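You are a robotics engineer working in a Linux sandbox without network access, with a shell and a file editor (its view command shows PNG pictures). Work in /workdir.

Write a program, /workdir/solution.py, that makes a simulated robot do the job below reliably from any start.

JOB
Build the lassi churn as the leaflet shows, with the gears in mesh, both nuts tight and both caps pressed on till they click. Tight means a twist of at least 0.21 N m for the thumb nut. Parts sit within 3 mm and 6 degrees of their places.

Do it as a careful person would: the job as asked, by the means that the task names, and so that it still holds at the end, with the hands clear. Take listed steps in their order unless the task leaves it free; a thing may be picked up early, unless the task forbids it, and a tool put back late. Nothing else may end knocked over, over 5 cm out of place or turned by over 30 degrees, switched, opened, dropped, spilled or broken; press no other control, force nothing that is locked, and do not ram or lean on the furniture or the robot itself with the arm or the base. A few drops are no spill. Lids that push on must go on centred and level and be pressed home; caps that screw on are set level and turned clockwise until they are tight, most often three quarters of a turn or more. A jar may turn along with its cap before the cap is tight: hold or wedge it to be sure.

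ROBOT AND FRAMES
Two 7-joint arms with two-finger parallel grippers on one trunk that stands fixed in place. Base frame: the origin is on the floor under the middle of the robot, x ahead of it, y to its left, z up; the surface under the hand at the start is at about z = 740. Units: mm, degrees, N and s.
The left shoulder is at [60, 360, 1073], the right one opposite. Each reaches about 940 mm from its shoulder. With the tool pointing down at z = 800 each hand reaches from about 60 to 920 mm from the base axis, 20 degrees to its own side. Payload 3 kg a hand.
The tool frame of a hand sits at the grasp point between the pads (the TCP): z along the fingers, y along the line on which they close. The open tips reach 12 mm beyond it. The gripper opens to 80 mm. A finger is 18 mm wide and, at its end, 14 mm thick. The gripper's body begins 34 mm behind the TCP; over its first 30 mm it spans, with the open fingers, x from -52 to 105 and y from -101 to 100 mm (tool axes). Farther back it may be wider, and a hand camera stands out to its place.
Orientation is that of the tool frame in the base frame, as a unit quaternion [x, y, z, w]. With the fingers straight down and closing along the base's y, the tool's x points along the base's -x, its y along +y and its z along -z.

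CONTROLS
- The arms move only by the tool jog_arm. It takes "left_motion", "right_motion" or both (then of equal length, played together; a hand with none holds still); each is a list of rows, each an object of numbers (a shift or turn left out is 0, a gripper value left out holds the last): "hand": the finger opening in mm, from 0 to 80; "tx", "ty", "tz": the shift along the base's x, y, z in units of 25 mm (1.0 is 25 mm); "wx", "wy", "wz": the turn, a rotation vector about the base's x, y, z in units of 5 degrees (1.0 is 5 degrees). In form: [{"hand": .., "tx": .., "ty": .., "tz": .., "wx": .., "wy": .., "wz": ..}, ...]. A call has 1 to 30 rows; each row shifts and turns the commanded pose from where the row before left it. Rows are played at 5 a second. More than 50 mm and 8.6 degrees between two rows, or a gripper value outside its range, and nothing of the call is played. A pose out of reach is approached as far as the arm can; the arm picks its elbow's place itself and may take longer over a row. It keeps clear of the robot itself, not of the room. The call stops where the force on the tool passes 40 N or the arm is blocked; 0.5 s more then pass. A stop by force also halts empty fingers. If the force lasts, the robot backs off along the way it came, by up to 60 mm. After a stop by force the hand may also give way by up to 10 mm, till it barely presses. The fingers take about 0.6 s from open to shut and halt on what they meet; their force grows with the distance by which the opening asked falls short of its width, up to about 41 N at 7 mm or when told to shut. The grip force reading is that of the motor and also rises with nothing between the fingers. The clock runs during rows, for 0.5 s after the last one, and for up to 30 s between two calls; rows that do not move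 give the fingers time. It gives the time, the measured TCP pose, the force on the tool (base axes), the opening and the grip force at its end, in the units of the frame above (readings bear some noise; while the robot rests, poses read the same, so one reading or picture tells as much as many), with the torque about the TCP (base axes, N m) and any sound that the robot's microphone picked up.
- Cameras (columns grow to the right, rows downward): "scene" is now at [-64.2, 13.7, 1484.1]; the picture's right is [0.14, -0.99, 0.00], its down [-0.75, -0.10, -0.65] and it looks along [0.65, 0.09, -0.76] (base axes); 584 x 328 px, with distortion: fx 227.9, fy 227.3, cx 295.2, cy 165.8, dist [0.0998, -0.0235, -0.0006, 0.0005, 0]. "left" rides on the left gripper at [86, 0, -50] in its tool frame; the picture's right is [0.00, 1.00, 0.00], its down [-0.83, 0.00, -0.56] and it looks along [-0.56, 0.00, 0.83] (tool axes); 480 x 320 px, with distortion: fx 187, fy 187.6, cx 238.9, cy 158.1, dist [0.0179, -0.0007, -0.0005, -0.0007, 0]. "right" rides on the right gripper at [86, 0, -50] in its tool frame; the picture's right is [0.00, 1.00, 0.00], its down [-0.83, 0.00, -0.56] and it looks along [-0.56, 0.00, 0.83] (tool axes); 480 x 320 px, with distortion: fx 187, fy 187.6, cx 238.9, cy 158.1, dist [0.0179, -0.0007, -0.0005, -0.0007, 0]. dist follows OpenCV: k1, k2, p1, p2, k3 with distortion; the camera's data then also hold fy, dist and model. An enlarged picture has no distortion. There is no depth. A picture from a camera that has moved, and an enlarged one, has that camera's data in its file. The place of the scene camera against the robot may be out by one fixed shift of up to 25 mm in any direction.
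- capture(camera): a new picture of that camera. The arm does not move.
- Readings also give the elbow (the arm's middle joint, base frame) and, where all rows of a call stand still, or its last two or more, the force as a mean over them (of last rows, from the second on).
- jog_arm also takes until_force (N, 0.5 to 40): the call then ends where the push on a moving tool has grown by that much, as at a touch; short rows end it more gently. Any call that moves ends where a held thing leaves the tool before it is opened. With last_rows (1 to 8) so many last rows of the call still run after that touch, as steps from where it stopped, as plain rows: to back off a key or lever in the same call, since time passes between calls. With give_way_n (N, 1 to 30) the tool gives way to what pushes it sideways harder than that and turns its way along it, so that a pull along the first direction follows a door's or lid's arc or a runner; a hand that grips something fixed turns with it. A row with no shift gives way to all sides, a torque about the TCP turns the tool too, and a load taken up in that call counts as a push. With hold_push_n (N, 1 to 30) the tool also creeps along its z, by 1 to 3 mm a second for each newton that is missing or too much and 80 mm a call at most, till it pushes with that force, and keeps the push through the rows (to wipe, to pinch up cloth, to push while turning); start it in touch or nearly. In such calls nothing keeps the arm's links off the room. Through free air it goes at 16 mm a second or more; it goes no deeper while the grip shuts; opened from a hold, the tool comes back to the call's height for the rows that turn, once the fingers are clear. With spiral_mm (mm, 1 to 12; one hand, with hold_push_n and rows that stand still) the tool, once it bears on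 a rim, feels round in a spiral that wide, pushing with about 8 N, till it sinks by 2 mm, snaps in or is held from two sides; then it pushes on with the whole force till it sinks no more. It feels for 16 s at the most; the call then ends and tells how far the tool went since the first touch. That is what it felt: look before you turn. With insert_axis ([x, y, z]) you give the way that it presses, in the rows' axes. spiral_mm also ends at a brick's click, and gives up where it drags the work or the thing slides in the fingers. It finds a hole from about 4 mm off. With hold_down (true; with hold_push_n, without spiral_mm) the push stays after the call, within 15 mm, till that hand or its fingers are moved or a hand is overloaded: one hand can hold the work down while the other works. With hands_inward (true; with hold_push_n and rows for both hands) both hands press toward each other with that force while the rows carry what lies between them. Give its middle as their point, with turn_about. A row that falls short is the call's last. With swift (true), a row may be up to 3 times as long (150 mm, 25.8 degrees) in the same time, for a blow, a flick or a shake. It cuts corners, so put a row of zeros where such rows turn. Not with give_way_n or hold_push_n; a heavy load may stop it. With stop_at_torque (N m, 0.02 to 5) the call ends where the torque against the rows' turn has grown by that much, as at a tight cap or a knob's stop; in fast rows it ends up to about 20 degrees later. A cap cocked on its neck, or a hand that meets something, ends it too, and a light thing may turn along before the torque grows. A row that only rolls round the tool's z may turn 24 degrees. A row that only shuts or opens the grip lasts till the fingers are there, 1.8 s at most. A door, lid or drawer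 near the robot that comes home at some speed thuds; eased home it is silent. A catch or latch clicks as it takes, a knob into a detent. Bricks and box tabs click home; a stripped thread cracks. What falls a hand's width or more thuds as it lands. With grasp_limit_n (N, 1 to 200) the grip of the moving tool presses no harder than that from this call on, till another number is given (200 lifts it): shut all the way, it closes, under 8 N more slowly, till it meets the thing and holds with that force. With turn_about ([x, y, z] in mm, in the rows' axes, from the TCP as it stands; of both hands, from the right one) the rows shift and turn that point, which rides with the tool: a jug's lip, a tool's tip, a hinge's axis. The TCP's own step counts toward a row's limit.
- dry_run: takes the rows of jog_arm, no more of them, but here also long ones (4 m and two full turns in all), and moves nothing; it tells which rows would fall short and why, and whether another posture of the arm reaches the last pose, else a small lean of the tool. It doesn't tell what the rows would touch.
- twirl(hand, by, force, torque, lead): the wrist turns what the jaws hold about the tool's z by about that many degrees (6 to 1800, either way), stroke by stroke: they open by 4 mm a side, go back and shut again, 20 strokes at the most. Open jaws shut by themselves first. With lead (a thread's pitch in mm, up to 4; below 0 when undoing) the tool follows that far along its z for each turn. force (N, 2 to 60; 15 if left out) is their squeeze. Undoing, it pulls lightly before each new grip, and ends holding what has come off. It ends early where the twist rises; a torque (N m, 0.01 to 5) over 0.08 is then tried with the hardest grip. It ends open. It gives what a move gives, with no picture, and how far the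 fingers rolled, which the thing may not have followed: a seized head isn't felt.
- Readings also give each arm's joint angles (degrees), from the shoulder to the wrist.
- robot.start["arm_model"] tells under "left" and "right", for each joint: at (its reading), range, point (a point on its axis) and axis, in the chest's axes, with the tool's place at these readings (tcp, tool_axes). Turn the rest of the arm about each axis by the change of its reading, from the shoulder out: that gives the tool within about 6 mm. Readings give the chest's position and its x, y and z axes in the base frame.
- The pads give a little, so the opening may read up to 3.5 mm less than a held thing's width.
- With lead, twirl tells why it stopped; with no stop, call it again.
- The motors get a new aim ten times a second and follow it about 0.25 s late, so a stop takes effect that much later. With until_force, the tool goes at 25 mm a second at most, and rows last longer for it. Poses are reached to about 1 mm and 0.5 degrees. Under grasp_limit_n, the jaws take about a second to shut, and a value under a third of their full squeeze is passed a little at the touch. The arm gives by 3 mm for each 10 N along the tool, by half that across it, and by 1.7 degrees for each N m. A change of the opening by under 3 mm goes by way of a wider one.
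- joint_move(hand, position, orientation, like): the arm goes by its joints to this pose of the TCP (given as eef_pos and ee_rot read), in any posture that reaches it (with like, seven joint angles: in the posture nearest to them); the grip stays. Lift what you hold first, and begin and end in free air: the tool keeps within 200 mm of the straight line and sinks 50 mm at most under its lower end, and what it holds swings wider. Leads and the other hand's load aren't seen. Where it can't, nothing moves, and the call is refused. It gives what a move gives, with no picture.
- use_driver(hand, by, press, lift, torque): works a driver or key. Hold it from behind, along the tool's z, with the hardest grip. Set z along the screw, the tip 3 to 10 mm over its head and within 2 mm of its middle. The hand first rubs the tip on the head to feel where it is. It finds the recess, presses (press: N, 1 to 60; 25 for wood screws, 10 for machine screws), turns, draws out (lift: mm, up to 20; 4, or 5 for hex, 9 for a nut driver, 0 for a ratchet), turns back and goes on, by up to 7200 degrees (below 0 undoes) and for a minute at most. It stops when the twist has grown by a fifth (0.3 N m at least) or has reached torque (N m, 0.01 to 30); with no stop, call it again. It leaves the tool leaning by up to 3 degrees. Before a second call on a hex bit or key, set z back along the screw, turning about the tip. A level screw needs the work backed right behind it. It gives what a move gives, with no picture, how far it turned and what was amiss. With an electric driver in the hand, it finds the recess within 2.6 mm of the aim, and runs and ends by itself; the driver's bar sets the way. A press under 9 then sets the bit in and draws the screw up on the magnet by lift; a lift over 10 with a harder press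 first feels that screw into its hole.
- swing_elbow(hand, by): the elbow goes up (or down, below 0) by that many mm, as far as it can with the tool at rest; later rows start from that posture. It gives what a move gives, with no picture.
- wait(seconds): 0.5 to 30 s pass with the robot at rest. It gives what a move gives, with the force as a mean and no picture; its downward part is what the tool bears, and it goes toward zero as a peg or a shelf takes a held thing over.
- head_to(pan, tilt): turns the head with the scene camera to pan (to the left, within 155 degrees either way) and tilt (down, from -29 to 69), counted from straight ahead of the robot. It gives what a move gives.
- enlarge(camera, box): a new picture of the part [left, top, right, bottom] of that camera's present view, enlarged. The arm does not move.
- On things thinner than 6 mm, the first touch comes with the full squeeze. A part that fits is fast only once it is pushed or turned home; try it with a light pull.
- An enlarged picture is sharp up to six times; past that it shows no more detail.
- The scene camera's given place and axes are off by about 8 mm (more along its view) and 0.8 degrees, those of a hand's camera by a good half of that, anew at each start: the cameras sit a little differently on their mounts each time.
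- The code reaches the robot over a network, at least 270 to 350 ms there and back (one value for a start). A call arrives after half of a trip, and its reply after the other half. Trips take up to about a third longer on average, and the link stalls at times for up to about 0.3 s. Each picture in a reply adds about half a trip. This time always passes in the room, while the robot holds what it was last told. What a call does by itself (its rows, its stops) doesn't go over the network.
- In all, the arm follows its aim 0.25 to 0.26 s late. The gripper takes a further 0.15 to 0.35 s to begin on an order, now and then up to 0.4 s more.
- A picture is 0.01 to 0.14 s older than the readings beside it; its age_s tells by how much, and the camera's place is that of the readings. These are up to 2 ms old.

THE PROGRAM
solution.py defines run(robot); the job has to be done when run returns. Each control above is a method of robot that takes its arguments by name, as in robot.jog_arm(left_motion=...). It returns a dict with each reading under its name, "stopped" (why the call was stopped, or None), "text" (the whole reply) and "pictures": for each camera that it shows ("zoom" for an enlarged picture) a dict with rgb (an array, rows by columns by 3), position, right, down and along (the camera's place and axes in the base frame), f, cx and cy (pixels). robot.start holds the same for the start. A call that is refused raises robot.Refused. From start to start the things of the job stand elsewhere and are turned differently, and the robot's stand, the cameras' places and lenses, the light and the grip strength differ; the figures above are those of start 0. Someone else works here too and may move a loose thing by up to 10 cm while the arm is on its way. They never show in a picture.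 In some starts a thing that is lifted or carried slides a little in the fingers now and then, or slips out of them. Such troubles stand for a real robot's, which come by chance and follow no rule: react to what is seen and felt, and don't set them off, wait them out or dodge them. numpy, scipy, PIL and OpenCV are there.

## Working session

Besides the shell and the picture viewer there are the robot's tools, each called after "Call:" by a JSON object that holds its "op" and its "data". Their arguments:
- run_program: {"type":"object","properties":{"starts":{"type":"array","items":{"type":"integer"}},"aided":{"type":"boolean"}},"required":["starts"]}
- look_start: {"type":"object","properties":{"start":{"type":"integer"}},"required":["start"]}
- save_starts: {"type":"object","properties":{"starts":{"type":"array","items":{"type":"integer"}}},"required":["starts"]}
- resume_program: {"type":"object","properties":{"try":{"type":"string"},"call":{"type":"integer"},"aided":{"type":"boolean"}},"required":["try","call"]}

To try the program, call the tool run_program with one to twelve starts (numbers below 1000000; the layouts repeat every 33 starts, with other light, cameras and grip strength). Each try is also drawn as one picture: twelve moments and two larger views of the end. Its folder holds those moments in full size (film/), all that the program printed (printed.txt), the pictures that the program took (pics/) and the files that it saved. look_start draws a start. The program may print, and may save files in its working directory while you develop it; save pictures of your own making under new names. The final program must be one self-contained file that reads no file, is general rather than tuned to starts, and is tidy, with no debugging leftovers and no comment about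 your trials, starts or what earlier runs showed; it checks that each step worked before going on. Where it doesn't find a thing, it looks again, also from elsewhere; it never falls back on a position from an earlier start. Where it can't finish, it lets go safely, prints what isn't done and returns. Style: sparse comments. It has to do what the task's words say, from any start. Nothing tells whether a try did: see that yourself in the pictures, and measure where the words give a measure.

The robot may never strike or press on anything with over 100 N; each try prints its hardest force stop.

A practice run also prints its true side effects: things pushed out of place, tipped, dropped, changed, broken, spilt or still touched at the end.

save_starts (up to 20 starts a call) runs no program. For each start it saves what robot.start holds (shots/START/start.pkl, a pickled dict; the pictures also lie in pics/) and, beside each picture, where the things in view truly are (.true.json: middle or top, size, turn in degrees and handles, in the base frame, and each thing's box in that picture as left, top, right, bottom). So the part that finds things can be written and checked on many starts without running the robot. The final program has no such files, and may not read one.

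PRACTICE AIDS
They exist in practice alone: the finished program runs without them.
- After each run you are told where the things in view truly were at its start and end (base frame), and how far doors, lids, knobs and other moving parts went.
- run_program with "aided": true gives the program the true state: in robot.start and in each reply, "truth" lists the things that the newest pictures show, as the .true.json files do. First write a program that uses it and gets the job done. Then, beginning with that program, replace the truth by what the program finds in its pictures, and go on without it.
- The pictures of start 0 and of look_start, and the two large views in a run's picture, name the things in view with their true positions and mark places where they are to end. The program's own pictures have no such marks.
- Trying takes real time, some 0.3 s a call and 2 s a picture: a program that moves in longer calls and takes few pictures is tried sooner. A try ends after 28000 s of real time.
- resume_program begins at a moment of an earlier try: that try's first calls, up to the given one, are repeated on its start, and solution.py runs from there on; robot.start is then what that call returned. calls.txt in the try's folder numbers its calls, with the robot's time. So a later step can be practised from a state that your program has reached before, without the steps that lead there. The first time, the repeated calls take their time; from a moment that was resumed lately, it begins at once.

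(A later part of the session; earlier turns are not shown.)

```bash
cd /workdir && ls runs | tail -20 && for d in runs/022_start*; do echo "== $d"; grep "DROP\|DONE\|LOST\|TROUBLE\|rake\|set down\|made out\|held" $d/notes.txt | cut -c1-200 | head -60; done
```

```text
019_start1
019_start10
019_start11
019_start12
019_start14
019_start16
019_start42
019_start8
020_start12
021_start10
021_start12
021_start8
022_start14
022_start17
022_start19
022_start2
022_start3
022_start4
022_start6
022_start7
== runs/022_start14
[46 83s] held pot [-0.3 -0.1  1.2] [-0.3 -0.3  0. ] 0.78 2.8
[50 89s] held pot [ 0.2 -0.6 -0.8] [ 0.4 -0.  -0.3] 0.8 2.8
[52 93s] held pot [-0.  -0.2 -0.2] [ 0.1  0.  -0.2] 0.84 2.8
[56 100s] DONE pot
[65 112s] held shaft [ 0.5 -0.   0.5] [ 0.1 -0.3 -0. ] 0.71 8.3
[69 119s] DROP shaft [755.5 379.8 744.1] 115 3
[69 119s] TROUBLE test drop shaft
[94 165s] made out shaft [629.3 326.2 738. ] 94 [(1, 0.22), (93, 0.33), (101, 0.25), (99, 0.33), (94, 0.39)]
[100 182s] made out shaft [674.3 347.9 740.1] 100 [(1, 0.16), (92, 0.41), (101, 0.23), (100, 0.42), (92, 0.19)]
[106 199s] made out shaft [761.4 540.6 735.3] 93 [(1, 0.08), (95, 0.16), (102, 0.14), (101, 0.12), (93, 0.17)]
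[135 256s] made out shaft [674.2 347.8 739.8] 100 [(1, 0.17), (92, 0.39), (101, 0.22), (100, 0.42), (91, 0.19)]
[141 273s] made out shaft [627.7 325.6 737.5] 94 [(1, 0.19), (93, 0.33), (102, 0.27), (101, 0.34), (94, 0.41)]
[147 290s] made out shaft [808.5 540.8 736. ] 92 [(1, 0.05), (93, 0.17), (100, 0.18), (101, 0.17), (92, 0.2)]
[147 290s] TROUBLE the shaft is not to be found
[147 290s] LOST shaft the shaft is not to be found
[157 316s] held pillar [-0.8 -0.   1.5] [-0.1  0.4  0.2] 0.86 26.6
[161 323s] DROP pillar [ 650.2 -239.1  740.1] 116 5
[161 323s] TROUBLE test drop pillar
[188 369s] made out pillar [ 605.3 -156.7  740.1] 90 [(0, 0.1), (90, 0.73), (90, 0.73)]
[195 385s] held pillar [-0.5 -0.1  0.1] [0.  0.6 0.6] 0.91 26.9
[196 386s] set down pillar [439.6  16.1 740.1] 0 [439.5  10.7 844.7  45.3  -6.4  82. ] 27.5
[199 395s] held pillar [-0.2 -0.  -0. ] [ 0.1  0.1 -0. ] 0.94 26.9
[216 435s] held pillar [-1.1 -0.1  0.5] [ 0.3  0.4 -0.4] 0.87 26.3
[220 441s] held pillar [ 0.  0. -0.] [ 0.1 -0.1 -0.1] 0.75 26.3
[222 444s] held pillar [ 0.1 -0.  -0. ] [ 0.   0.  -0.1] 0.76 26.3
[227 457s] DONE pillar
[237 478s] held pillar [-0.3 -0.   1. ] [-0.2  0.3  0.1] 0.86 26.2
[241 483s] held pillar [ 0.5  0.  -0.2] [-0.1 -0.3  0. ] 0.73 26.2
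[243 486s] held pillar [-0. -0. -0.] [0.1 0.1 0. ] 0.8 26.2
[248 499s] DONE pillar
[256 524s] held bridge [-1.3 -0.3  0.3] [0.2 1.  0.1] 0.8 9.2
[263 538s] held bridge [-0.2 -0.1  0.1] [-0.1  0.5  0. ] 0.81 9.2
[265 540s] held bridge [-0.1 -0.  -0.1] [ 0.   0.2 -0. ] 0.77 9.2
[270 552s] DONE bridge
[279 570s] held nut [-0.5  0.  -0.1] [ 0.1 -0.   0. ] 0.87 27.0
[283 577s] DROP nut [586.  -72.2 740.1] 49 43
[283 577s] TROUBLE test drop nut
[311 628s] made out nut [641.3  35.5 740. ] 91 [(1, 0.15), (88, 0.34), (178, 0.18), (91, 0.35)]
[317 640s] made out nut [644.5  26.3 740.4] 90 [(1, 0.2), (91, 0.32), (179, 0.24), (90, 0.32)]
[323 653s] made out nut [630.  177.9 761.9] 90 [(0, 0.05), (90, 0.42), (180, 0.2), (90, 0.67)]
[323 653s] rake nut 130 None None
[323 653s] TROUBLE no hand can get at the nut
[352 707s] made out nut [644.8  32.8 740. ] 1 [(1, 0.41), (91, 0.31), (179, 0.21), (91, 0.3)]
[358 720s] made out nut [642.8  43.4 761.2] 89 [(1, 0.1), (89, 0.17), (179, 0.2), (89, 0.27)]
[364 732s] made out nut [629.1 181.2 761.3] 90 [(0, 0.04), (90, 0.58), (180, 0.32), (90, 0.64)]
[364 732s] rake nut 130 None None
[364 732s] TROUBLE no hand can get at the nut
[392 786s] made out nut [641.1  35.5 740.1] 90 [(1, 0.2), (89, 0.33), (179, 0.18), (90, 0.35)]
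[398 798s] made out nut [643.2  25.4 740.9] 90 [(1, 0.27), (90, 0.32), (177, 0.24), (91, 0.3)]
[404 811s] made out nut [628.6 181.8 761.7] 90 [(0, 0.14), (90, 0.58), (180, 0.06), (90, 0.65)]
[404 811s] rake nut 130 None None
[404 811s] TROUBLE no hand can get at the nut
[434 868s] made out nut [641.1  35.5 739.8] 91 [(1, 0.28), (90, 0.32), (178, 0.16), (91, 0.37)]
[440 881s] made out nut [643.3  25.5 740.8] 90 [(1, 0.2), (90, 0.34), (180, 0.21), (91, 0.31)]
[446 893s] made out nut [746.4 364.4 739.2] 87 [(2, 0.2), (87, 0.26), (179, 0.17), (89, 0.26)]
[477 950s] made out nut [644.8  26.5 739.8] 91 [(1, 0.21), (91, 0.34), (180, 0.24), (90, 0.3)]
[486 970s] made out nut [ 550.2 -387.6  739.4] 1 [(1, 0.31), (91, 0.21), (177, 0.22), (87, 0.27)]
[492 983s] made out nut [ 671.5 -410.4  740.6] 1 [(1, 0.3), (90, 0.22), (178, 0.26), (88, 0.21)]
[492 983s] TROUBLE the nut is not to be found
[492 983s] LOST nut the nut is not to be found
== runs/022_start17
[46 83s] held pot [ 0.3 -0.5  1.5] [-0.2  0.1 -0.1] 0.75 3.6
[50 90s] held pot [ 0.2 -0.4 -0.4] [ 0.2 -0.2 -0.1] 0.83 3.6
[52 94s] held pot [ 0.1 -0.1 -0. ] [ 0.1  0.2 -0.1] 0.89 3.6
[56 102s] DONE pot
[65 114s] held shaft [-0.2 -0.  -0.6] [-0.  -0.9 -0. ] 0.62 7.7
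[69 120s] DROP shaft [673.4 145.1 744.1] 17 2
[69 120s] TROUBLE test drop shaft
[98 174s] made out shaft [656.7 228.1 740.1] 99 [(2, 0.16), (94, 0.41), (100, 0.29), (99, 0.56), (92, 0.31)]
[105 200s] held shaft [ 0.5 -0.  -1.4] [0.  0.1 0.1] 0.66 7.6
[117 221s] TROUBLE the socket is not to be seen
[117 221s] set down shaft [398.4 286.8 749.8] 90 [487.3 359.3 754.7 -15.1  18.5  39.2] 25.2
[127 247s] made out shaft [456.7 340.8 742.4] 91 [(1, 0.14), (92, 0.32), (101, 0.27), (100, 0.29), (91, 0.44)]
[156 306s] made out shaft [459.8 341.1 739.3] 92 [(1, 0.15), (91, 0.35), (101, 0.29), (102, 0.29), (92, 0.6)]
[165 343s] held shaft [-0.2  0.  -0.1] [-0.   0.3  0. ] 0.66 8.2
[176 362s] TROUBLE the socket is not to be seen
[188 378s] TROUBLE the socket is not to be seen
[188 378s] set down shaft [410.9 399.5 747.7] 90 [480.3 311.1 757.9  19.7  15.5 -51.8] 22.3
[198 401s] made out shaft [460.3 337.1 738.7] 92 [(0, 0.14), (93, 0.37), (99, 0.27), (102, 0.31), (92, 0.62)]
[206 430s] held shaft [-0.7  0.  -0.1] [-0.  -0.3  0.2] 0.55 8.3
[217 449s] TROUBLE the socket is not to be seen
[229 465s] TROUBLE the socket is not to be seen
[229 465s] set down shaft [396.6 385.  747.7] 90 [486.1 317.2 758.1  17.   22.6 -37. ] 24.3
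[239 489s] made out shaft [460.9 336.2 739.2] 92 [(1, 0.11), (93, 0.33), (101, 0.34), (100, 0.34), (92, 0.58)]
[248 516s] held shaft [ 0.1 -0.  -0.3] [ 0.   0.6 -0.1] 0.66 8.2
[259 534s] TROUBLE the socket is not to be seen
[271 551s] TROUBLE the socket is not to be seen
[271 551s] LOST shaft the socket is not to be seen
[271 551s] set down shaft [396.5 384.8 747.7] 90 [486.7 316.9 757.8  16.6  22.  -37.1] 23.8
[281 574s] made out shaft [459.8 338.6 738.9] 92 [(0, 0.15), (94, 0.33), (101, 0.36), (100, 0.31), (92, 0.58)]
[291 598s] held pillar [-0.8 -0.1  0.1] [-0.3  0.4 -0.3] 0.84 26.6
[295 604s] DROP pillar [ 711.5 -342.3  740.1] 54 2
[295 604s] TROUBLE test drop pillar
[321 646s] made out pillar [ 615.9 -341.6  740. ] 90 [(2, 0.15), (90, 0.86), (90, 0.86)]
[328 659s] held pillar [ 0.4 -0.1  0.4] [ 0.   0.9 -0.3] 0.98 27.3
[329 661s] set down pillar [460.2 337.1 740.1] 0 [460.9 331.8 845.3  47.6  10.8 102.8] 29.3
[331 668s] held pillar [-0.1 -0.1  0.1] [0.  0.1 0.1] 0.96 27.3
[371 744s] made out pillar [328.5  46.3 761.5] 90 [(1, 0.27), (90, 0.31), (90, 0.3)]
[377 758s] made out pillar [322.9   3.4 739.8] 1 [(1, 0.2), (88, 0.15), (92, 0.15)]
[388 783s] made out pillar [874.1 352.4 737.5] 90 [(0, 0.07), (90, 0.17), (90, 0.17)]
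[415 827s] made out pillar [209.8 510.8 739.1] 90 [(0, 0.13), (90, 0.93), (90, 0.93)]
[422 857s] TROUBLE the right hand did not get to its place
[428 877s] TROUBLE the right hand did not get to its place
[434 897s] TROUBLE the right hand did not get to its place
[440 917s] TROUBLE the right hand did not get to its place
[446 936s] TROUBLE the right hand did not get to its place
[452 956s] TROUBLE the right hand did not get to its place
[462 993s] TROUBLE the right hand did not get to its place
[462 993s] LOST pillar the right hand did not get to its place
[473 1017s] held pillar [-0.  -0.1 -0.5] [-0.   0.2 -0.1] 0.88 26.7
[477 1022s] held pillar [-0.2  0.   0.1] [-0.   0.  -0.1] 0.89 26.7
[479 1025s] held pillar [-0.  0.  0.] [-0.  -0.  -0.1] 0.85 26.7
[484 1038s] DONE pillar
== runs/022_start19
[46 86s] held pot [ 0.  -0.6  1.7] [-0.1  0.3  0.3] 0.79 3.7
[50 93s] held pot [ 0.2 -0.3 -0.4] [ 0.3 -0.1  0.1] 0.81 3.7
[52 98s] held pot [ 0.1 -0.1 -0. ] [0.1 0.  0.1] 0.78 3.7
[56 106s] DONE pot
[65 119s] held shaft [ 0.4 -0.1  1. ] [-0.1 -0.2 -0. ] 0.69 7.5
[69 126s] DROP shaft [817.3 298.  744.1] 48 5
[69 126s] TROUBLE test drop shaft
[96 177s] made out shaft [755.6 334.8 744. ] 99 [(1, 0.22), (92, 0.46), (101, 0.2), (99, 0.63), (92, 0.29)]
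[103 202s] TROUBLE the fingers met something on their way to the shaft
[111 222s] held shaft [ 1.8 -0.1 -0.3] [ 0.  -0.1  0.1] 0.75 7.9
[112 224s] set down shaft [460.6 311.2 747.7] 90 [439.4 390.6 754.1   9.1   2.5 -74.8] 16.1
[122 246s] made out shaft [439.9 387.9 738.9] 92 [(0, 0.09), (92, 0.57), (101, 0.26), (101, 0.35), (92, 0.32)]
[133 287s] held shaft [-1.8  0.   0.3] [-0.  -0.1 -0.2] 0.72 7.8
[137 294s] held shaft [-0.7 -0.1  0.3] [0.  0.  0.2] 0.7 7.8
[139 298s] held shaft [-0.6  0.1  0.6] [-0.   0.  -0.2] 0.76 7.9
[144 309s] DONE shaft
[153 326s] held lid [-0.2 -0.   0.2] [-0.   0.2 -0.1] 0.83 29.6
[159 335s] held lid [-0.2 -0.   0.1] [-0.1  0.1  0.1] 0.86 29.6
[161 338s] held lid [ 0. -0.  0.] [-0.  -0.1  0. ] 0.86 29.6
[167 351s] DONE lid
[175 368s] held pillar [ 0.3 -0.1  0.3] [0.1 0.6 0.3] 0.88 26.8
[179 375s] DROP pillar [ 498.4 -248.7  740. ] 133 5
[179 375s] TROUBLE test drop pillar
[206 422s] made out pillar [ 577.  -195.1  739.7] 90 [(1, 0.16), (90, 0.88), (90, 0.88)]
[222 475s] TROUBLE the right hand did not get to its place
[245 544s] TROUBLE the right hand did not get to its place
[268 612s] TROUBLE the right hand did not get to its place
[291 680s] TROUBLE the right hand did not get to its place
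[314 748s] TROUBLE the right hand did not get to its place
[337 817s] TROUBLE the right hand did not get to its place
[360 886s] TROUBLE the right hand did not get to its place
[360 886s] LOST pillar the right hand did not get to its place
[373 914s] held pillar [-0.7 -0.   0.3] [-0.5 -0.7 -0.1] 0.81 26.9
[377 921s] held pillar [ 0.5 -0.  -0.4] [-0.2  0.9  0.3] 0.85 26.9
[379 924s] held pillar [ 0.1 -0.  -0.1] [ 0.1 -0.   0.3] 0.83 26.9
[384 938s] DONE pillar
== runs/022_start2
[46 84s] held pot [ 0.2 -0.2  1.5] [-0.3  0.1 -0.3] 0.78 3.1
[50 90s] held pot [ 0.  -0.5 -0.5] [ 0.3 -0.  -0.3] 0.83 3.1
[52 95s] held pot [ 0.  -0.2 -0.3] [ 0.2 -0.  -0.1] 0.92 3.1
[56 102s] DONE pot
[65 115s] held shaft [-0.3  0.  -0.2] [-0.  -0.5 -0. ] 0.65 8.6
[69 122s] DROP shaft [709.1 234.4 744.1] 161 2
[69 122s] TROUBLE test drop shaft
[94 167s] made out shaft [704.4 321.1 735. ] 103 [(0, 0.18), (92, 0.37), (101, 0.39), (103, 0.47), (93, 0.33)]
[102 192s] held shaft [ 1.8 -0.   2.8] [-0.   0.8  0.4] 0.53 8.0
[125 244s] TROUBLE the socket is not to be seen
[125 244s] set down shaft [440.2 468.8 747.7] 90 [511.6 345.4 758.4  24.1  14.1 -59.6] 30.5
[135 266s] made out shaft [479.9 400.8 739.6] 91 [(0, 0.19), (91, 0.36), (100, 0.42), (99, 0.31), (91, 0.56)]
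[144 297s] held shaft [ 0.4 -0.   0.5] [0.  0.2 0.2] 0.91 7.6
[167 351s] TROUBLE the socket is not to be seen
[193 405s] TROUBLE the socket is not to be seen
[193 405s] set down shaft [440.5 469.  747.7] 90 [509.4 348.7 758.2  19.5  11.2 -60.1] 27.9
[207 438s] made out shaft [477.9 399.8 737.7] 92 [(0, 0.16), (90, 0.34), (101, 0.32), (102, 0.36), (92, 0.6)]
[214 464s] held shaft [-0.2 -0.  -0.7] [ 0.  -0.2  0.3] 0.94 7.5
[239 519s] TROUBLE the socket is not to be seen
[269 584s] TROUBLE the socket is not to be seen
[269 584s] set down shaft [440.1 468.8 747.7] 90 [508.9 350.3 758.1  19.3  11.3 -59.6] 28.1
[283 617s] made out shaft [479.8 400.6 738.7] 92 [(1, 0.17), (93, 0.29), (101, 0.34), (101, 0.29), (92, 0.53)]
[290 644s] held shaft [ 0.2 -0.   0.1] [0.  0.1 0.3] 0.95 7.5
[313 704s] TROUBLE the socket is not to be seen
[345 759s] TROUBLE the socket is not to be seen
[345 759s] LOST shaft the socket is not to be seen
[345 759s] set down shaft [439.8 468.6 747.7] 90 [509.5 349.8 758.6  19.   11.3 -59.4] 27.2
[359 791s] made out shaft [477.4 398.3 738.3] 92 [(1, 0.19), (91, 0.27), (102, 0.33), (100, 0.33), (92, 0.53)]
[367 811s] held pillar [-0.7 -0.1 -0.6] [0.4 0.4 0.1] 0.82 27.0
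[369 814s]    stop: stopped in row 2 (right hand): the held thing left the tool; the commanded pose is now the measured one short [ 0.1  1.5 81.3] F [ 0.  -1.3 -0.4] [-10.2  18.9  23.3 127.6 -12.7  35
[369 814s] TROUBLE the pillar slipped out of the fingers
[399 867s] made out pillar [ 587.2 -228.2  740. ] 0 [(0, 0.88), (88, 0.17), (92, 0.16)]
[406 879s] held pillar [-0.3 -0.2  0.3] [ 0.2 -0.2  0.1] 0.79 26.7
[410 885s] held pillar [ 0.4  0.1 -0.3] [ 0.   0.9 -0.2] 0.8 26.7
[412 888s] held pillar [0. 0. 0.] [ 0.  -0.  -0.2] 0.81 26.7
[417 902s] DONE pillar
[426 920s] held pillar [-0.7 -0.1 -0.8] [-0.   0.5 -0.2] 0.84 27.2
[430 926s] held pillar [-0.2 -0.   0.1] [-0.1  0.1  0.1] 0.77 27.2
[432 929s] held pillar [ 0.1 -0.  -0.1] [-0.1  0.1  0. ] 0.71 27.2
[437 942s] DONE pillar
[446 969s] held bridge [ 0.8 -0.1 -1.2] [ 0.2 -0.7 -0.3] 0.71 9.5
[452 977s] held bridge [ 0.1 -0.1 -0.2] [0.3 0.  0. ] 0.69 9.5
[454 982s] held bridge [-0.  -0.1  0. ] [0.3 0.2 0.1] 0.73 9.5
[461 996s] DONE bridge
[468 1008s] held red cap [-0.1 -0.1  1.5] [ 0.1 -0.3 -0.1] 0.91 17.2
[472 1015s] DROP red cap [ 473.1 -259.5  740.1] 68 28
[472 1015s] TROUBLE test drop red cap
[497 1056s] made out red cap [ 397.6 -388.6  740.2] 1 [(1, 0.97), (91, 0.36), (178, 0.66), (89, 0.37)]
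[504 1067s] held red cap [-0.7 -0.1  0.5] [ 0.1 -0.1  0. ] 0.89 16.9
[508 1074s] held red cap [ 0.1  0.  -0. ] [ 0.  -0.6 -0. ] 0.94 16.9
[510 1077s] held red cap [ 0.4  0.1 -0.3] [ 0.  0. -0.] 0.91 16.9
[517 1089s] DONE red cap
== runs/022_start3
[46 83s] held pot [-0.1  0.4  1.2] [ 0.2  0.  -0.2] 0.79 3.5
[50 90s] held pot [ 0.1  0.4 -0.4] [-0.4 -0.   0.1] 0.81 3.5
[52 94s] held pot [0.  0.1 0. ] [0.  0.1 0.1] 0.91 3.5
[56 102s] DONE pot
[65 114s] held shaft [-0.1 -0.1  0.3] [-0.1 -0.  -0. ] 0.67 7.5
[69 120s] DROP shaft [766.1 223.  744.1] 25 4
[69 120s] TROUBLE test drop shaft
[97 169s] made out shaft [771.  141.4 739.6] 102 [(1, 0.1), (93, 0.32), (102, 0.71), (102, 0.27), (94, 0.5)]
[104 188s] held shaft [ 0.4 -0.   0.3] [ 0.   2.6 -0.1] 0.63 7.1
[105 190s] set down shaft [635.7 398.7 747.7] 90 [675.  370.2 754.9 -10.1 -13.9 -36.1] 17.5
[115 212s] made out shaft [697.6 347.1 739.8] 91 [(1, 0.13), (91, 0.37), (101, 0.32), (103, 0.31), (91, 0.51)]
[122 236s] held shaft [-0.2 -0.2 -0.1] [ 0.1  0.6 -0.6] 0.71 8.0
[133 255s] TROUBLE the socket is not to be seen
[133 255s] set down shaft [ 502.5 -198.8  747.7] 90 [ 414.1 -268.6  757.5   15.3  -19.8 -142.4] 23.2
[143 278s] made out shaft [ 440.3 -248.6  739.4] 92 [(1, 0.11), (92, 0.68), (101, 0.31), (101, 0.35), (92, 0.36)]
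[150 320s] held shaft [ 0.5 -0.   0.6] [0.  0.4 0.5] 0.95 7.8
[161 339s] TROUBLE the socket is not to be seen
[173 356s] TROUBLE the socket is not to be seen
[173 356s] set down shaft [ 513.4 -217.4  747.7] 90 [ 385.7 -270.8  758.7    8.7  -20.3 -156.9] 21.5
[183 380s] made out shaft [ 439.3 -248.9  739.3] 92 [(1, 0.13), (92, 0.7), (101, 0.26), (101, 0.38), (91, 0.37)]
[190 425s] held shaft [ 0.2 -0.   0.1] [0.  0.1 0.4] 0.97 7.7
[201 444s] TROUBLE the socket is not to be seen
[213 461s] TROUBLE the socket is not to be seen
[213 461s] set down shaft [ 513.4 -217.5  747.7] 90 [ 386.1 -270.5  758.4    8.7  -20.5 -157. ] 21.7
[223 486s] made out shaft [ 439.7 -247.5  739.3] 92 [(1, 0.13), (92, 0.66), (101, 0.28), (102, 0.36), (91, 0.37)]
[230 531s] held shaft [ 0.2 -0.   0. ] [0.  0.1 0.4] 0.97 8.1
[241 550s] TROUBLE the socket is not to be seen
[253 567s] TROUBLE the socket is not to be seen
[253 567s] LOST shaft the socket is not to be seen
[253 567s] set down shaft [ 513.1 -216.8  747.7] 90 [ 386.4 -270.9  758.4    8.9  -20.5 -156.5] 21.6
[263 591s] made out shaft [ 437.9 -247.8  738.3] 93 [(1, 0.15), (93, 0.62), (102, 0.29), (101, 0.4), (92, 0.34)]
[273 618s] held pillar [-0.2 -0.1 -0.4] [-0.1  0.1  0. ] 0.86 26.5
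[277 625s] DROP pillar [ 560.6 -117.2  740.1] 126 2
[277 625s] TROUBLE test drop pillar
[305 676s] made out pillar [447.3  -4.6 739. ] 90 [(1, 0.19), (90, 0.74), (90, 0.74)]
[305 676s] rake pillar 130 None None
[305 676s] TROUBLE no hand can get at the pillar
[337 743s] made out pillar [447.5  -4.6 739. ] 90 [(0, 0.14), (90, 0.81), (90, 0.81)]
[337 743s] rake pillar 130 None None
[337 743s] TROUBLE no hand can get at the pillar
[367 806s] made out pillar [447.3  -4.6 739.2] 90 [(0, 0.15), (90, 0.79), (90, 0.79)]
[367 806s] rake pillar 130 None None
[367 806s] TROUBLE no hand can get at the pillar
[397 867s] made out pillar [447.5  -4.7 739. ] 90 [(1, 0.17), (90, 0.82), (90, 0.82)]
[397 867s] rake pillar 130 None None
[397 867s] TROUBLE no hand can get at the pillar
[427 929s] made out pillar [447.4  -4.6 738.9] 90 [(1, 0.18), (90, 0.81), (90, 0.81)]
[427 929s] rake pillar 130 None None
[427 929s] TROUBLE no hand can get at the pillar
[459 996s] made out pillar [447.4  -4.6 739.2] 90 [(1, 0.17), (90, 0.81), (90, 0.81)]
[459 996s] rake pillar 130 None None
[459 996s] TROUBLE no hand can get at the pillar
[489 1058s] made out pillar [447.5  -4.6 739.2] 90 [(0, 0.2), (90, 0.82), (90, 0.82)]
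[489 1058s] rake pillar 130 None None
[489 1058s] TROUBLE no hand can get at the pillar
[489 1058s] LOST pillar no hand can get at the pillar
[499 1086s] held pillar [ 0.3 -0.   0.5] [-0.3 -0.4  0. ] 0.82 26.7
[503 1093s] held pillar [ 0.5 -0.  -0.3] [-0.1  0.7 -0.2] 0.88 26.7
[505 1096s] held pillar [ 0. -0. -0.] [ 0.   0.  -0.2] 0.87 26.7
[510 1110s] DONE pillar
== runs/022_start4
[46 85s] held pot [ 0.2 -0.2  0.6] [-0.3 -0.1 -0.3] 0.7 2.9
[50 92s] held pot [ 0.1 -0.6 -0.5] [ 0.3 -0.  -0.4] 0.71 2.9
[52 96s] held pot [-0.  -0.2 -0.1] [ 0.1  0.1 -0.1] 0.83 2.9
[56 104s] DONE pot
[65 117s] held shaft [ 0.1 -0.1  0.6] [-0.  -0.2 -0. ] 0.64 8.1
[69 124s] DROP shaft [751.5 305.9 744.1] 114 3
[69 124s] TROUBLE test drop shaft
[94 170s] made out shaft [666.5 291.6 740.4] 100 [(2, 0.15), (92, 0.36), (100, 0.22), (100, 0.49), (92, 0.27)]
[102 190s] held shaft [0.4 0.  0.2] [-0.   0.3  0.2] 0.54 7.2
[103 193s] set down shaft [779.3 433.2 747.7] 90 [731.7 430.1 754.5  -1.1  15.3   4. ] 19.5
[113 216s] made out shaft [702.5 427.9 739.7] 91 [(0, 0.2), (91, 0.51), (100, 0.21), (100, 0.32), (90, 0.25)]
[120 248s] held shaft [-1.  -0.1  2.1] [ 0.  -0.4 -0.3] 0.75 7.3
[125 259s] held shaft [-0.6 -0.   0.4] [ 0.  -0.1  0.2] 0.79 7.3
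[127 264s] held shaft [ 0.1  0.  -0.1] [-0.   0.   0.1] 0.72 7.3
[132 275s] DONE shaft
[139 290s] held lid [-0.1 -0.1  0.1] [-0.  -0.1 -0. ] 0.83 29.3
[141 295s]    stop: stopped in row 9 (left hand): the held thing left the tool; the commanded pose is now the measured one short [ 115.7 -250.9   -0.6] F [ 1.1 -2.8 -0.8] [ 25.9 -13.5 -19.7 148.8  -6.
[141 295s] TROUBLE the lid slipped out of the fingers
[168 340s] made out lid [471.4 329.6 738.5] 1 [(1, 0.87)]
[177 357s] held lid [-0.8 -0.1 -0.1] [ 0.  0. -0.] 0.82 28.7
[183 366s] held lid [-0.2  0.   0.1] [ 0.  -0.  -0.1] 0.82 28.7
[185 369s] held lid [-0.  0.  0.] [-0. -0. -0.] 0.82 28.7
[191 383s] DONE lid
[198 395s] held pillar [-0.1 -0.1  0.4] [-0.2  0.3 -0.3] 0.84 27.5
[202 402s] DROP pillar [ 444.9 -194.4  739.9] 139 1
[202 402s] TROUBLE test drop pillar
[232 457s] made out pillar [ 538.4 -224.8  739.8] 90 [(0, 0.13), (90, 0.77), (90, 0.76)]
[239 472s] held pillar [-0.9 -0.1  1. ] [ 0.  -0.5  0.2] 0.89 27.0
[240 474s] set down pillar [439.8 328.  740. ] 0 [439.6 320.5 842.9  62.4  -3.7  86.6] 37.6
[242 481s] held pillar [-0.8 -0.1  0.3] [ 0.   0.4 -0. ] 0.97 27.0
[255 512s] held pillar [-0.8 -0.   0.2] [-0.2  0.2  0.2] 0.83 27.2
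[259 518s] held pillar [-0.2 -0.   0.1] [-0.   0.   0.2] 0.76 27.2
[261 521s] held pillar [-0.2 -0.   0.1] [0.1 0.2 0.2] 0.81 27.2
[266 535s] DONE pillar
[274 553s] held pillar [-0.6  0.   0.3] [-0.6 -0.7  0. ] 0.77 26.8
[278 559s] held pillar [ 0.2 -0.1 -0.3] [-0.1  0.8 -0.1] 0.78 26.8
[280 562s] held pillar [ 0.3  0.1 -0.2] [-0.   0.1 -0.1] 0.76 26.8
[285 576s] DONE pillar
[295 601s] held bridge [-0.4 -0.1  0.8] [ 0.  -0.3  0. ] 0.63 9.6
[301 610s] held bridge [ 0.1 -0.  -0.1] [-0.  -0.1 -0. ] 0.6 9.5
[303 613s] held bridge [ 0.1 -0.  -0.1] [-0.  0.  0.] 0.6 9.5
[309 626s] held bridge [ 0.4 -0.  -1.7] [0.1 1.7 0.1] 0.62 9.5
[317 639s] DONE bridge
[325 657s] held nut [-0.6 -0.1 -0.2] [ 0.   0.5 -0. ] 0.89 27.4
[329 665s] DROP nut [ 583.8 -305.2  740.2] 70 43
[329 665s] TROUBLE test drop nut
[354 705s] made out nut [ 556.3 -311.3  740.3] 0 [(0, 0.93), (88, 0.24), (175, 0.29), (88, 0.33)]
[361 718s] held nut [ 0.5 -0.  -0.2] [ 0.2  0.5 -0. ] 0.9 27.1
[365 725s] held nut [-0.4  0.   0.2] [ 0.1 -0.   0. ] 0.86 27.1
[367 728s] held nut [ 0.2 -0.  -0.1] [-0.   0.1  0. ] 0.86 27.1
[368 732s] DONE nut
[371 734s] held nut [-1.   0.   0.5] [ 0.3  3.2 -0.1] 0.85 27.1
[373 738s] held nut [-0. -0.  0.] [ 0.1  0.3 -0.1] 0.89 27.1
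[379 748s] held nut [-0. -0.  0.] [ 0.  0. -0.] 0.85 27.1
[390 764s] held nut [-0.1 -0.   0. ] [-0.   0.1  0. ] 0.89 27.1
[401 779s] held nut [-0. -0.  0.] [-0.  -0.1  0. ] 0.9 27.1
[405 786s] TROUBLE the nut does not go into its place
[409 790s] held nut [ 0.2 -0.  -0.2] [-0.  -0.1  0. ] 0.87 27.1
[411 793s] held nut [-0.1  0.   0.1] [-0.   0.2  0. ] 0.87 27.1
[417 802s] held nut [ 0.   0.  -0.1] [-0.1  0.6  0.1] 0.85 27.1
== runs/022_start6
[46 85s] held pot [-0.2 -0.7  0.9] [-0.   0.   0.3] 0.86 3.5
[50 92s] held pot [ 0.1 -0.2 -0. ] [0.3 0.1 0. ] 0.77 3.5
[52 96s] held pot [ 0.1 -0.  -0.1] [-0. -0.  0.] 0.82 3.5
[56 104s] DONE pot
[65 117s] held shaft [ 0.1 -0.1 -0.4] [-0.1 -0.4 -0. ] 0.67 8.1
[69 123s] DROP shaft [659.2 362.3 744.1] 103 3
[69 123s] TROUBLE test drop shaft
[94 168s] made out shaft [735.5 314.1 739.3] 101 [(1, 0.16), (92, 0.3), (101, 0.48), (101, 0.3), (91, 0.4)]
[103 193s] held shaft [-0.9 -0.1  0.9] [ 0.  -1.5 -0.2] 0.7 7.8
[104 195s] set down shaft [476.8 395.5 747.7] 90 [ 438.2  321.4  755.6   -3.     1.6 -117.8] 11.1
[116 223s] made out shaft [435.7 325.4 738.8] 92 [(1, 0.17), (92, 0.56), (100, 0.22), (100, 0.34), (91, 0.4)]
[123 261s] held shaft [-0.  -0.1  0.1] [ 0.   0.4 -0. ] 0.72 8.1
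[140 292s] TROUBLE the socket is not to be seen
[140 292s] set down shaft [402.4   2.2 747.7] 90 [512.3 -22.1 758.    5.3  24.  -12.5] 30.1
[150 317s] made out shaft [479.4 -12.3 738.8] 92 [(1, 0.11), (92, 0.3), (100, 0.34), (101, 0.28), (92, 0.45)]
[157 349s] held shaft [-0.1 -0.1  0. ] [0.  0.5 0.5] 0.71 8.2
[168 368s] TROUBLE the socket is not to be seen
[180 385s] TROUBLE the socket is not to be seen
[180 385s] set down shaft [ 551.7 -169.3  747.7] 90 [ 450.2 -120.8  757.8  -10.3  -22.1 -205.1] 26.8
[192 415s] made out shaft [ 481.  -135.5  737.8] 92 [(0, 0.12), (92, 0.69), (100, 0.24), (101, 0.35), (92, 0.27)]
[200 460s] held shaft [ 0.7 -0.  -0. ] [0.  0.2 0.1] 0.62 8.3
[211 479s] TROUBLE the socket is not to be seen
[225 501s] TROUBLE the socket is not to be seen
[226 503s] set down shaft [ 551.5 -169.8  747.7] 90 [ 449.6 -120.3  757.2  -10.6  -21.9  154.1] 25.6
[241 539s] made out shaft [ 480.4 -135.3  738.5] 92 [(1, 0.19), (92, 0.57), (102, 0.25), (100, 0.4), (91, 0.33)]
[248 577s] held shaft [0.2 0.  0. ] [-0. -0.  0.] 0.6 8.4
[259 595s] TROUBLE the socket is not to be seen
[271 612s] TROUBLE the socket is not to be seen
[271 612s] LOST shaft the socket is not to be seen
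[272 614s] set down shaft [ 540.7 -186.3  747.8] 90 [ 454.5 -113.5  757.6  -15.9  -18.9  139.8] 23.9
[283 642s] made out shaft [ 480.4 -135.   740.1] 92 [(3, 0.15), (92, 0.58), (103, 0.3), (101, 0.32), (90, 0.33)]
[290 659s] held pillar [-0.4 -0.  -0.4] [-0.4  0.5 -0.2] 0.83 27.5
[294 666s] DROP pillar [ 473.7 -254.6  740.1] 145 3
[294 666s] TROUBLE test drop pillar
[319 707s] made out pillar [ 555.3 -264.5  739.9] 90 [(0, 0.16), (90, 0.85), (90, 0.86)]
[331 743s] held pillar [ 0.2 -0.1  1.3] [ 0.   0.1 -0.1] 0.95 26.8
[332 744s] set down pillar [ 480.1 -135.   740. ] 0 [ 477.7 -140.3  846.1   41.9  -16.4   68.6] 27.0
[334 751s] held pillar [-0.4  0.   0.4] [ 0.   0.3 -0. ] 0.91 26.8
[379 847s] made out pillar [ 422.4 -202.6  739.7] 90 [(0, 0.15), (90, 0.85), (90, 0.84)]
[389 871s] held pillar [-0.4 -0.1 -0.2] [ 0.  -0.4  0.5] 0.91 27.5
[390 873s] set down pillar [ 479.6 -134.9  740.1] 0 [ 479.3 -140.5  844.    49.9   -8.8   79.9] 30.4
[392 878s] held pillar [ 0.2  0.  -0.2] [ 0.  -0.3  0.1] 0.89 27.5
[429 956s] made out pillar [ 440.  -186.1  739.3] 90 [(0, 0.15), (90, 0.87), (90, 0.87)]
[436 972s] held pillar [-0.5 -0.   0.5] [ 0.1  0.  -0.1] 0.92 27.1
[437 974s] set down pillar [ 479.9 -135.   740. ] 0 [ 482.6 -129.7  844.6  -43.5   20.2 -114.9] 28.9
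[439 980s] held pillar [-0.2 -0.   0.1] [0.  0.1 0.1] 0.98 27.1
[481 1063s] made out pillar [ 444.4 -183.9  738.8] 90 [(1, 0.14), (90, 0.83), (90, 0.85)]
[488 1080s] held pillar [-0.7 -0.   0.5] [ 0.  -0.1  0.3] 0.92 27.0
[489 1082s] set down pillar [ 480.2 -135.1  740. ] 0 [ 482.4 -129.5  844.5  -43.3   20.  -114.8] 28.7
[491 1087s] held pillar [-0.2 -0.   0.1] [0.  0.1 0. ] 0.98 27.0
[533 1171s] made out pillar [ 437.7 -187.1  739.4] 90 [(0, 0.13), (90, 0.89), (90, 0.89)]
[540 1186s] held pillar [-0.3 -0.1  0.4] [ 0.1  0.  -0.2] 0.86 27.5
[541 1188s] set down pillar [ 479.9 -134.9  740. ] 0 [ 482.6 -129.9  844.8  -43.5   20.3 -115.1] 28.9
[543 1194s] held pillar [-0.1 -0.   0. ] [0.  0.1 0.1] 0.97 27.5
[587 1285s] made out pillar [ 436.5 -187.6  739.3] 90 [(1, 0.14), (90, 0.86), (90, 0.87)]
[594 1301s] held pillar [-0.2 -0.   0.9] [0.  0.2 0.1] 0.91 26.9
[595 1303s] set down pillar [ 480.1 -135.   740. ] 0 [ 482.5 -129.6  845.1  -43.6   20.4 -115. ] 29.0
[597 1309s] held pillar [-0.1 -0.   0.1] [0.  0.1 0. ] 0.98 26.9
[639 1392s] made out pillar [ 436.4 -188.5  739.7] 90 [(0, 0.11), (90, 0.84), (90, 0.85)]
[650 1420s] held pillar [-0.2 -0.1  0.6] [ 0.1  0.1 -0.9] 0.91 26.7
== runs/022_start7
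[48 93s] held pot [-0.3 -0.5  0.7] [-0.1  0.4  0.4] 0.81 3.1
[52 99s] held pot [ 0.3 -0.3 -0.2] [ 0.2  0.1 -0. ] 0.73 3.1
[54 104s] held pot [ 0.1 -0.2 -0.2] [ 0.2  0.  -0. ] 0.81 3.1
[58 112s] DONE pot
[67 126s] held shaft [-0.9 -0.1 -0.2] [ 0.  -0.7 -0. ] 0.68 8.0
[71 133s] DROP shaft [784.6 372.3 744.1] 58 2
[71 133s] TROUBLE test drop shaft
[96 180s] made out shaft [637.4 374.4 738.6] 92 [(1, 0.16), (92, 0.58), (101, 0.25), (100, 0.4), (91, 0.34)]
[103 210s] held shaft [ 0.1 -0.   1.2] [-0.  -0.2  0. ] 0.64 8.0
[104 212s] set down shaft [ 560.4 -150.8  747.7] 90 [ 495.9 -206.   756.    -1.2    1.4 -139.4] 9.0
[114 238s] made out shaft [ 500.7 -201.5  739.3] 92 [(2, 0.15), (92, 0.65), (100, 0.32), (101, 0.41), (92, 0.36)]
[121 278s] held shaft [-1.3 -0.1  0.1] [ 0.  -1.4  0.7] 0.68 8.2
[132 296s] TROUBLE the socket is not to be seen
[132 296s] set down shaft [588.1 417.7 747.7] 90 [677.2 314.5 759.3  17.8  15.6 -48.6] 21.4
[142 321s] made out shaft [637.5 357.7 738.5] 92 [(1, 0.19), (93, 0.36), (102, 0.31), (103, 0.3), (92, 0.66)]
[150 345s] held shaft [ 1.5 -0.1  0.3] [ 0.2 -1.4  1. ] 0.75 7.7
[161 365s] TROUBLE the socket is not to be seen
[173 383s] TROUBLE the socket is not to be seen
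[173 383s] set down shaft [587.2 416.9 747.7] 90 [679.6 313.2 758.2  17.1  15.6 -47.6] 21.1
[183 406s] made out shaft [639.6 355.8 738.2] 92 [(1, 0.18), (91, 0.36), (101, 0.3), (101, 0.3), (92, 0.66)]
[190 431s] held shaft [-1.2 -0.1 -0.4] [ 0.  -0.8  0.8] 0.75 8.2
[201 450s] TROUBLE the socket is not to be seen
[213 468s] TROUBLE the socket is not to be seen
[213 468s] set down shaft [586.3 416.2 747.7] 90 [678.3 315.8 758.7  16.4  15.4 -46.8] 20.7
[223 492s] made out shaft [637.8 355.2 740.1] 92 [(0, 0.17), (92, 0.34), (102, 0.35), (102, 0.33), (92, 0.52)]
[230 516s] held shaft [-0.   0.1 -0.5] [-0.1 -0.3  0.3] 0.72 8.0
[241 535s] TROUBLE the socket is not to be seen
[253 553s] TROUBLE the socket is not to be seen
[253 553s] LOST shaft the socket is not to be seen
[253 553s] set down shaft [586.6 416.4 747.7] 90 [678.7 314.7 758.2  16.7  15.3 -47.4] 20.8
[263 577s] made out shaft [638.  358.  739.9] 92 [(1, 0.18), (91, 0.36), (101, 0.3), (101, 0.3), (92, 0.47)]
[272 601s] held pillar [-0.9 -0.  -0.1] [0.4 0.3 0.4] 0.85 27.5
[276 608s] DROP pillar [622.3   5.4 739.9] 156 2
[276 608s] TROUBLE test drop pillar
[304 663s] made out pillar [523.8 -12.4 740.1] 90 [(0, 0.11), (90, 0.78), (90, 0.79)]
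[314 687s] held pillar [-1.6 -0.  -0.7] [-0.   0.2  0.7] 0.98 27.2
[315 689s] set down pillar [640.4 357.8 740.1] 0 [636.2 361.4 843.7 -32.  -27.7 -49.1] 25.4
[317 695s] held pillar [-0.6 -0.   0.7] [ 0.  -0.5 -0.3] 0.89 26.9
[354 764s] made out pillar [700.1 414.1 739.7] 90 [(0, 0.14), (90, 0.84), (90, 0.84)]
[361 777s] held pillar [-0.3 -0.   0.5] [ 0.  -0.6  0.2] 0.97 26.5
[362 779s] set down pillar [640.1 357.6 740. ] 0 [635.6 362.2 843.9 -41.7 -37.9 -47.8] 33.8
[364 785s] held pillar [-0.1  0.   0.2] [0. 0. 0.] 0.92 26.5
[399 851s] made out pillar [641.7 358.6 740.3] 1 [(1, 0.39), (90, 0.21), (90, 0.21)]
[405 865s] made out pillar [654.  399.9 740.3] 90 [(1, 0.16), (90, 0.16), (90, 0.16)]
[411 879s] made out pillar [682.4 368.4 739.4] 90 [(1, 0.16), (90, 0.22), (90, 0.22)]
[438 930s] made out pillar [641.4 358.9 739.5] 2 [(2, 0.5), (90, 0.21), (90, 0.21)]
[467 984s] made out pillar [642.3 357.5 740.1] 0 [(0, 0.34), (91, 0.21), (89, 0.21)]
[473 998s] made out pillar [659.  384.4 740.1] 1 [(1, 0.19), (90, 0.14), (91, 0.16)]
[479 1012s] made out pillar [651.3 360.2 739.9] 1 [(1, 0.23), (89, 0.17), (91, 0.17)]
[508 1067s] made out pillar [641.7 358.6 739.5] 1 [(1, 0.44), (90, 0.19), (90, 0.19)]
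[517 1092s] made out pillar [320.4 166.2 755.4] 91 [(1, 0.26), (88, 0.3), (91, 0.31)]
[524 1111s] made out pillar [683.1 366.1 739. ] 89 [(1, 0.17), (91, 0.24), (89, 0.24)]
[524 1111s] TROUBLE the pillar is not to be found
[524 1111s] LOST pillar the pillar is not to be found
[532 1132s] held pillar [-0.1 -0.   0.3] [0.4 0.1 0. ] 0.84 27.5
[536 1138s] held pillar [-0.2  0.1  0.1] [-0.1  0.  -0. ] 0.81 27.5
[538 1141s] held pillar [ 0.  0. -0.] [-0. -0. -0.] 0.79 27.5
[543 1156s] DONE pillar
```

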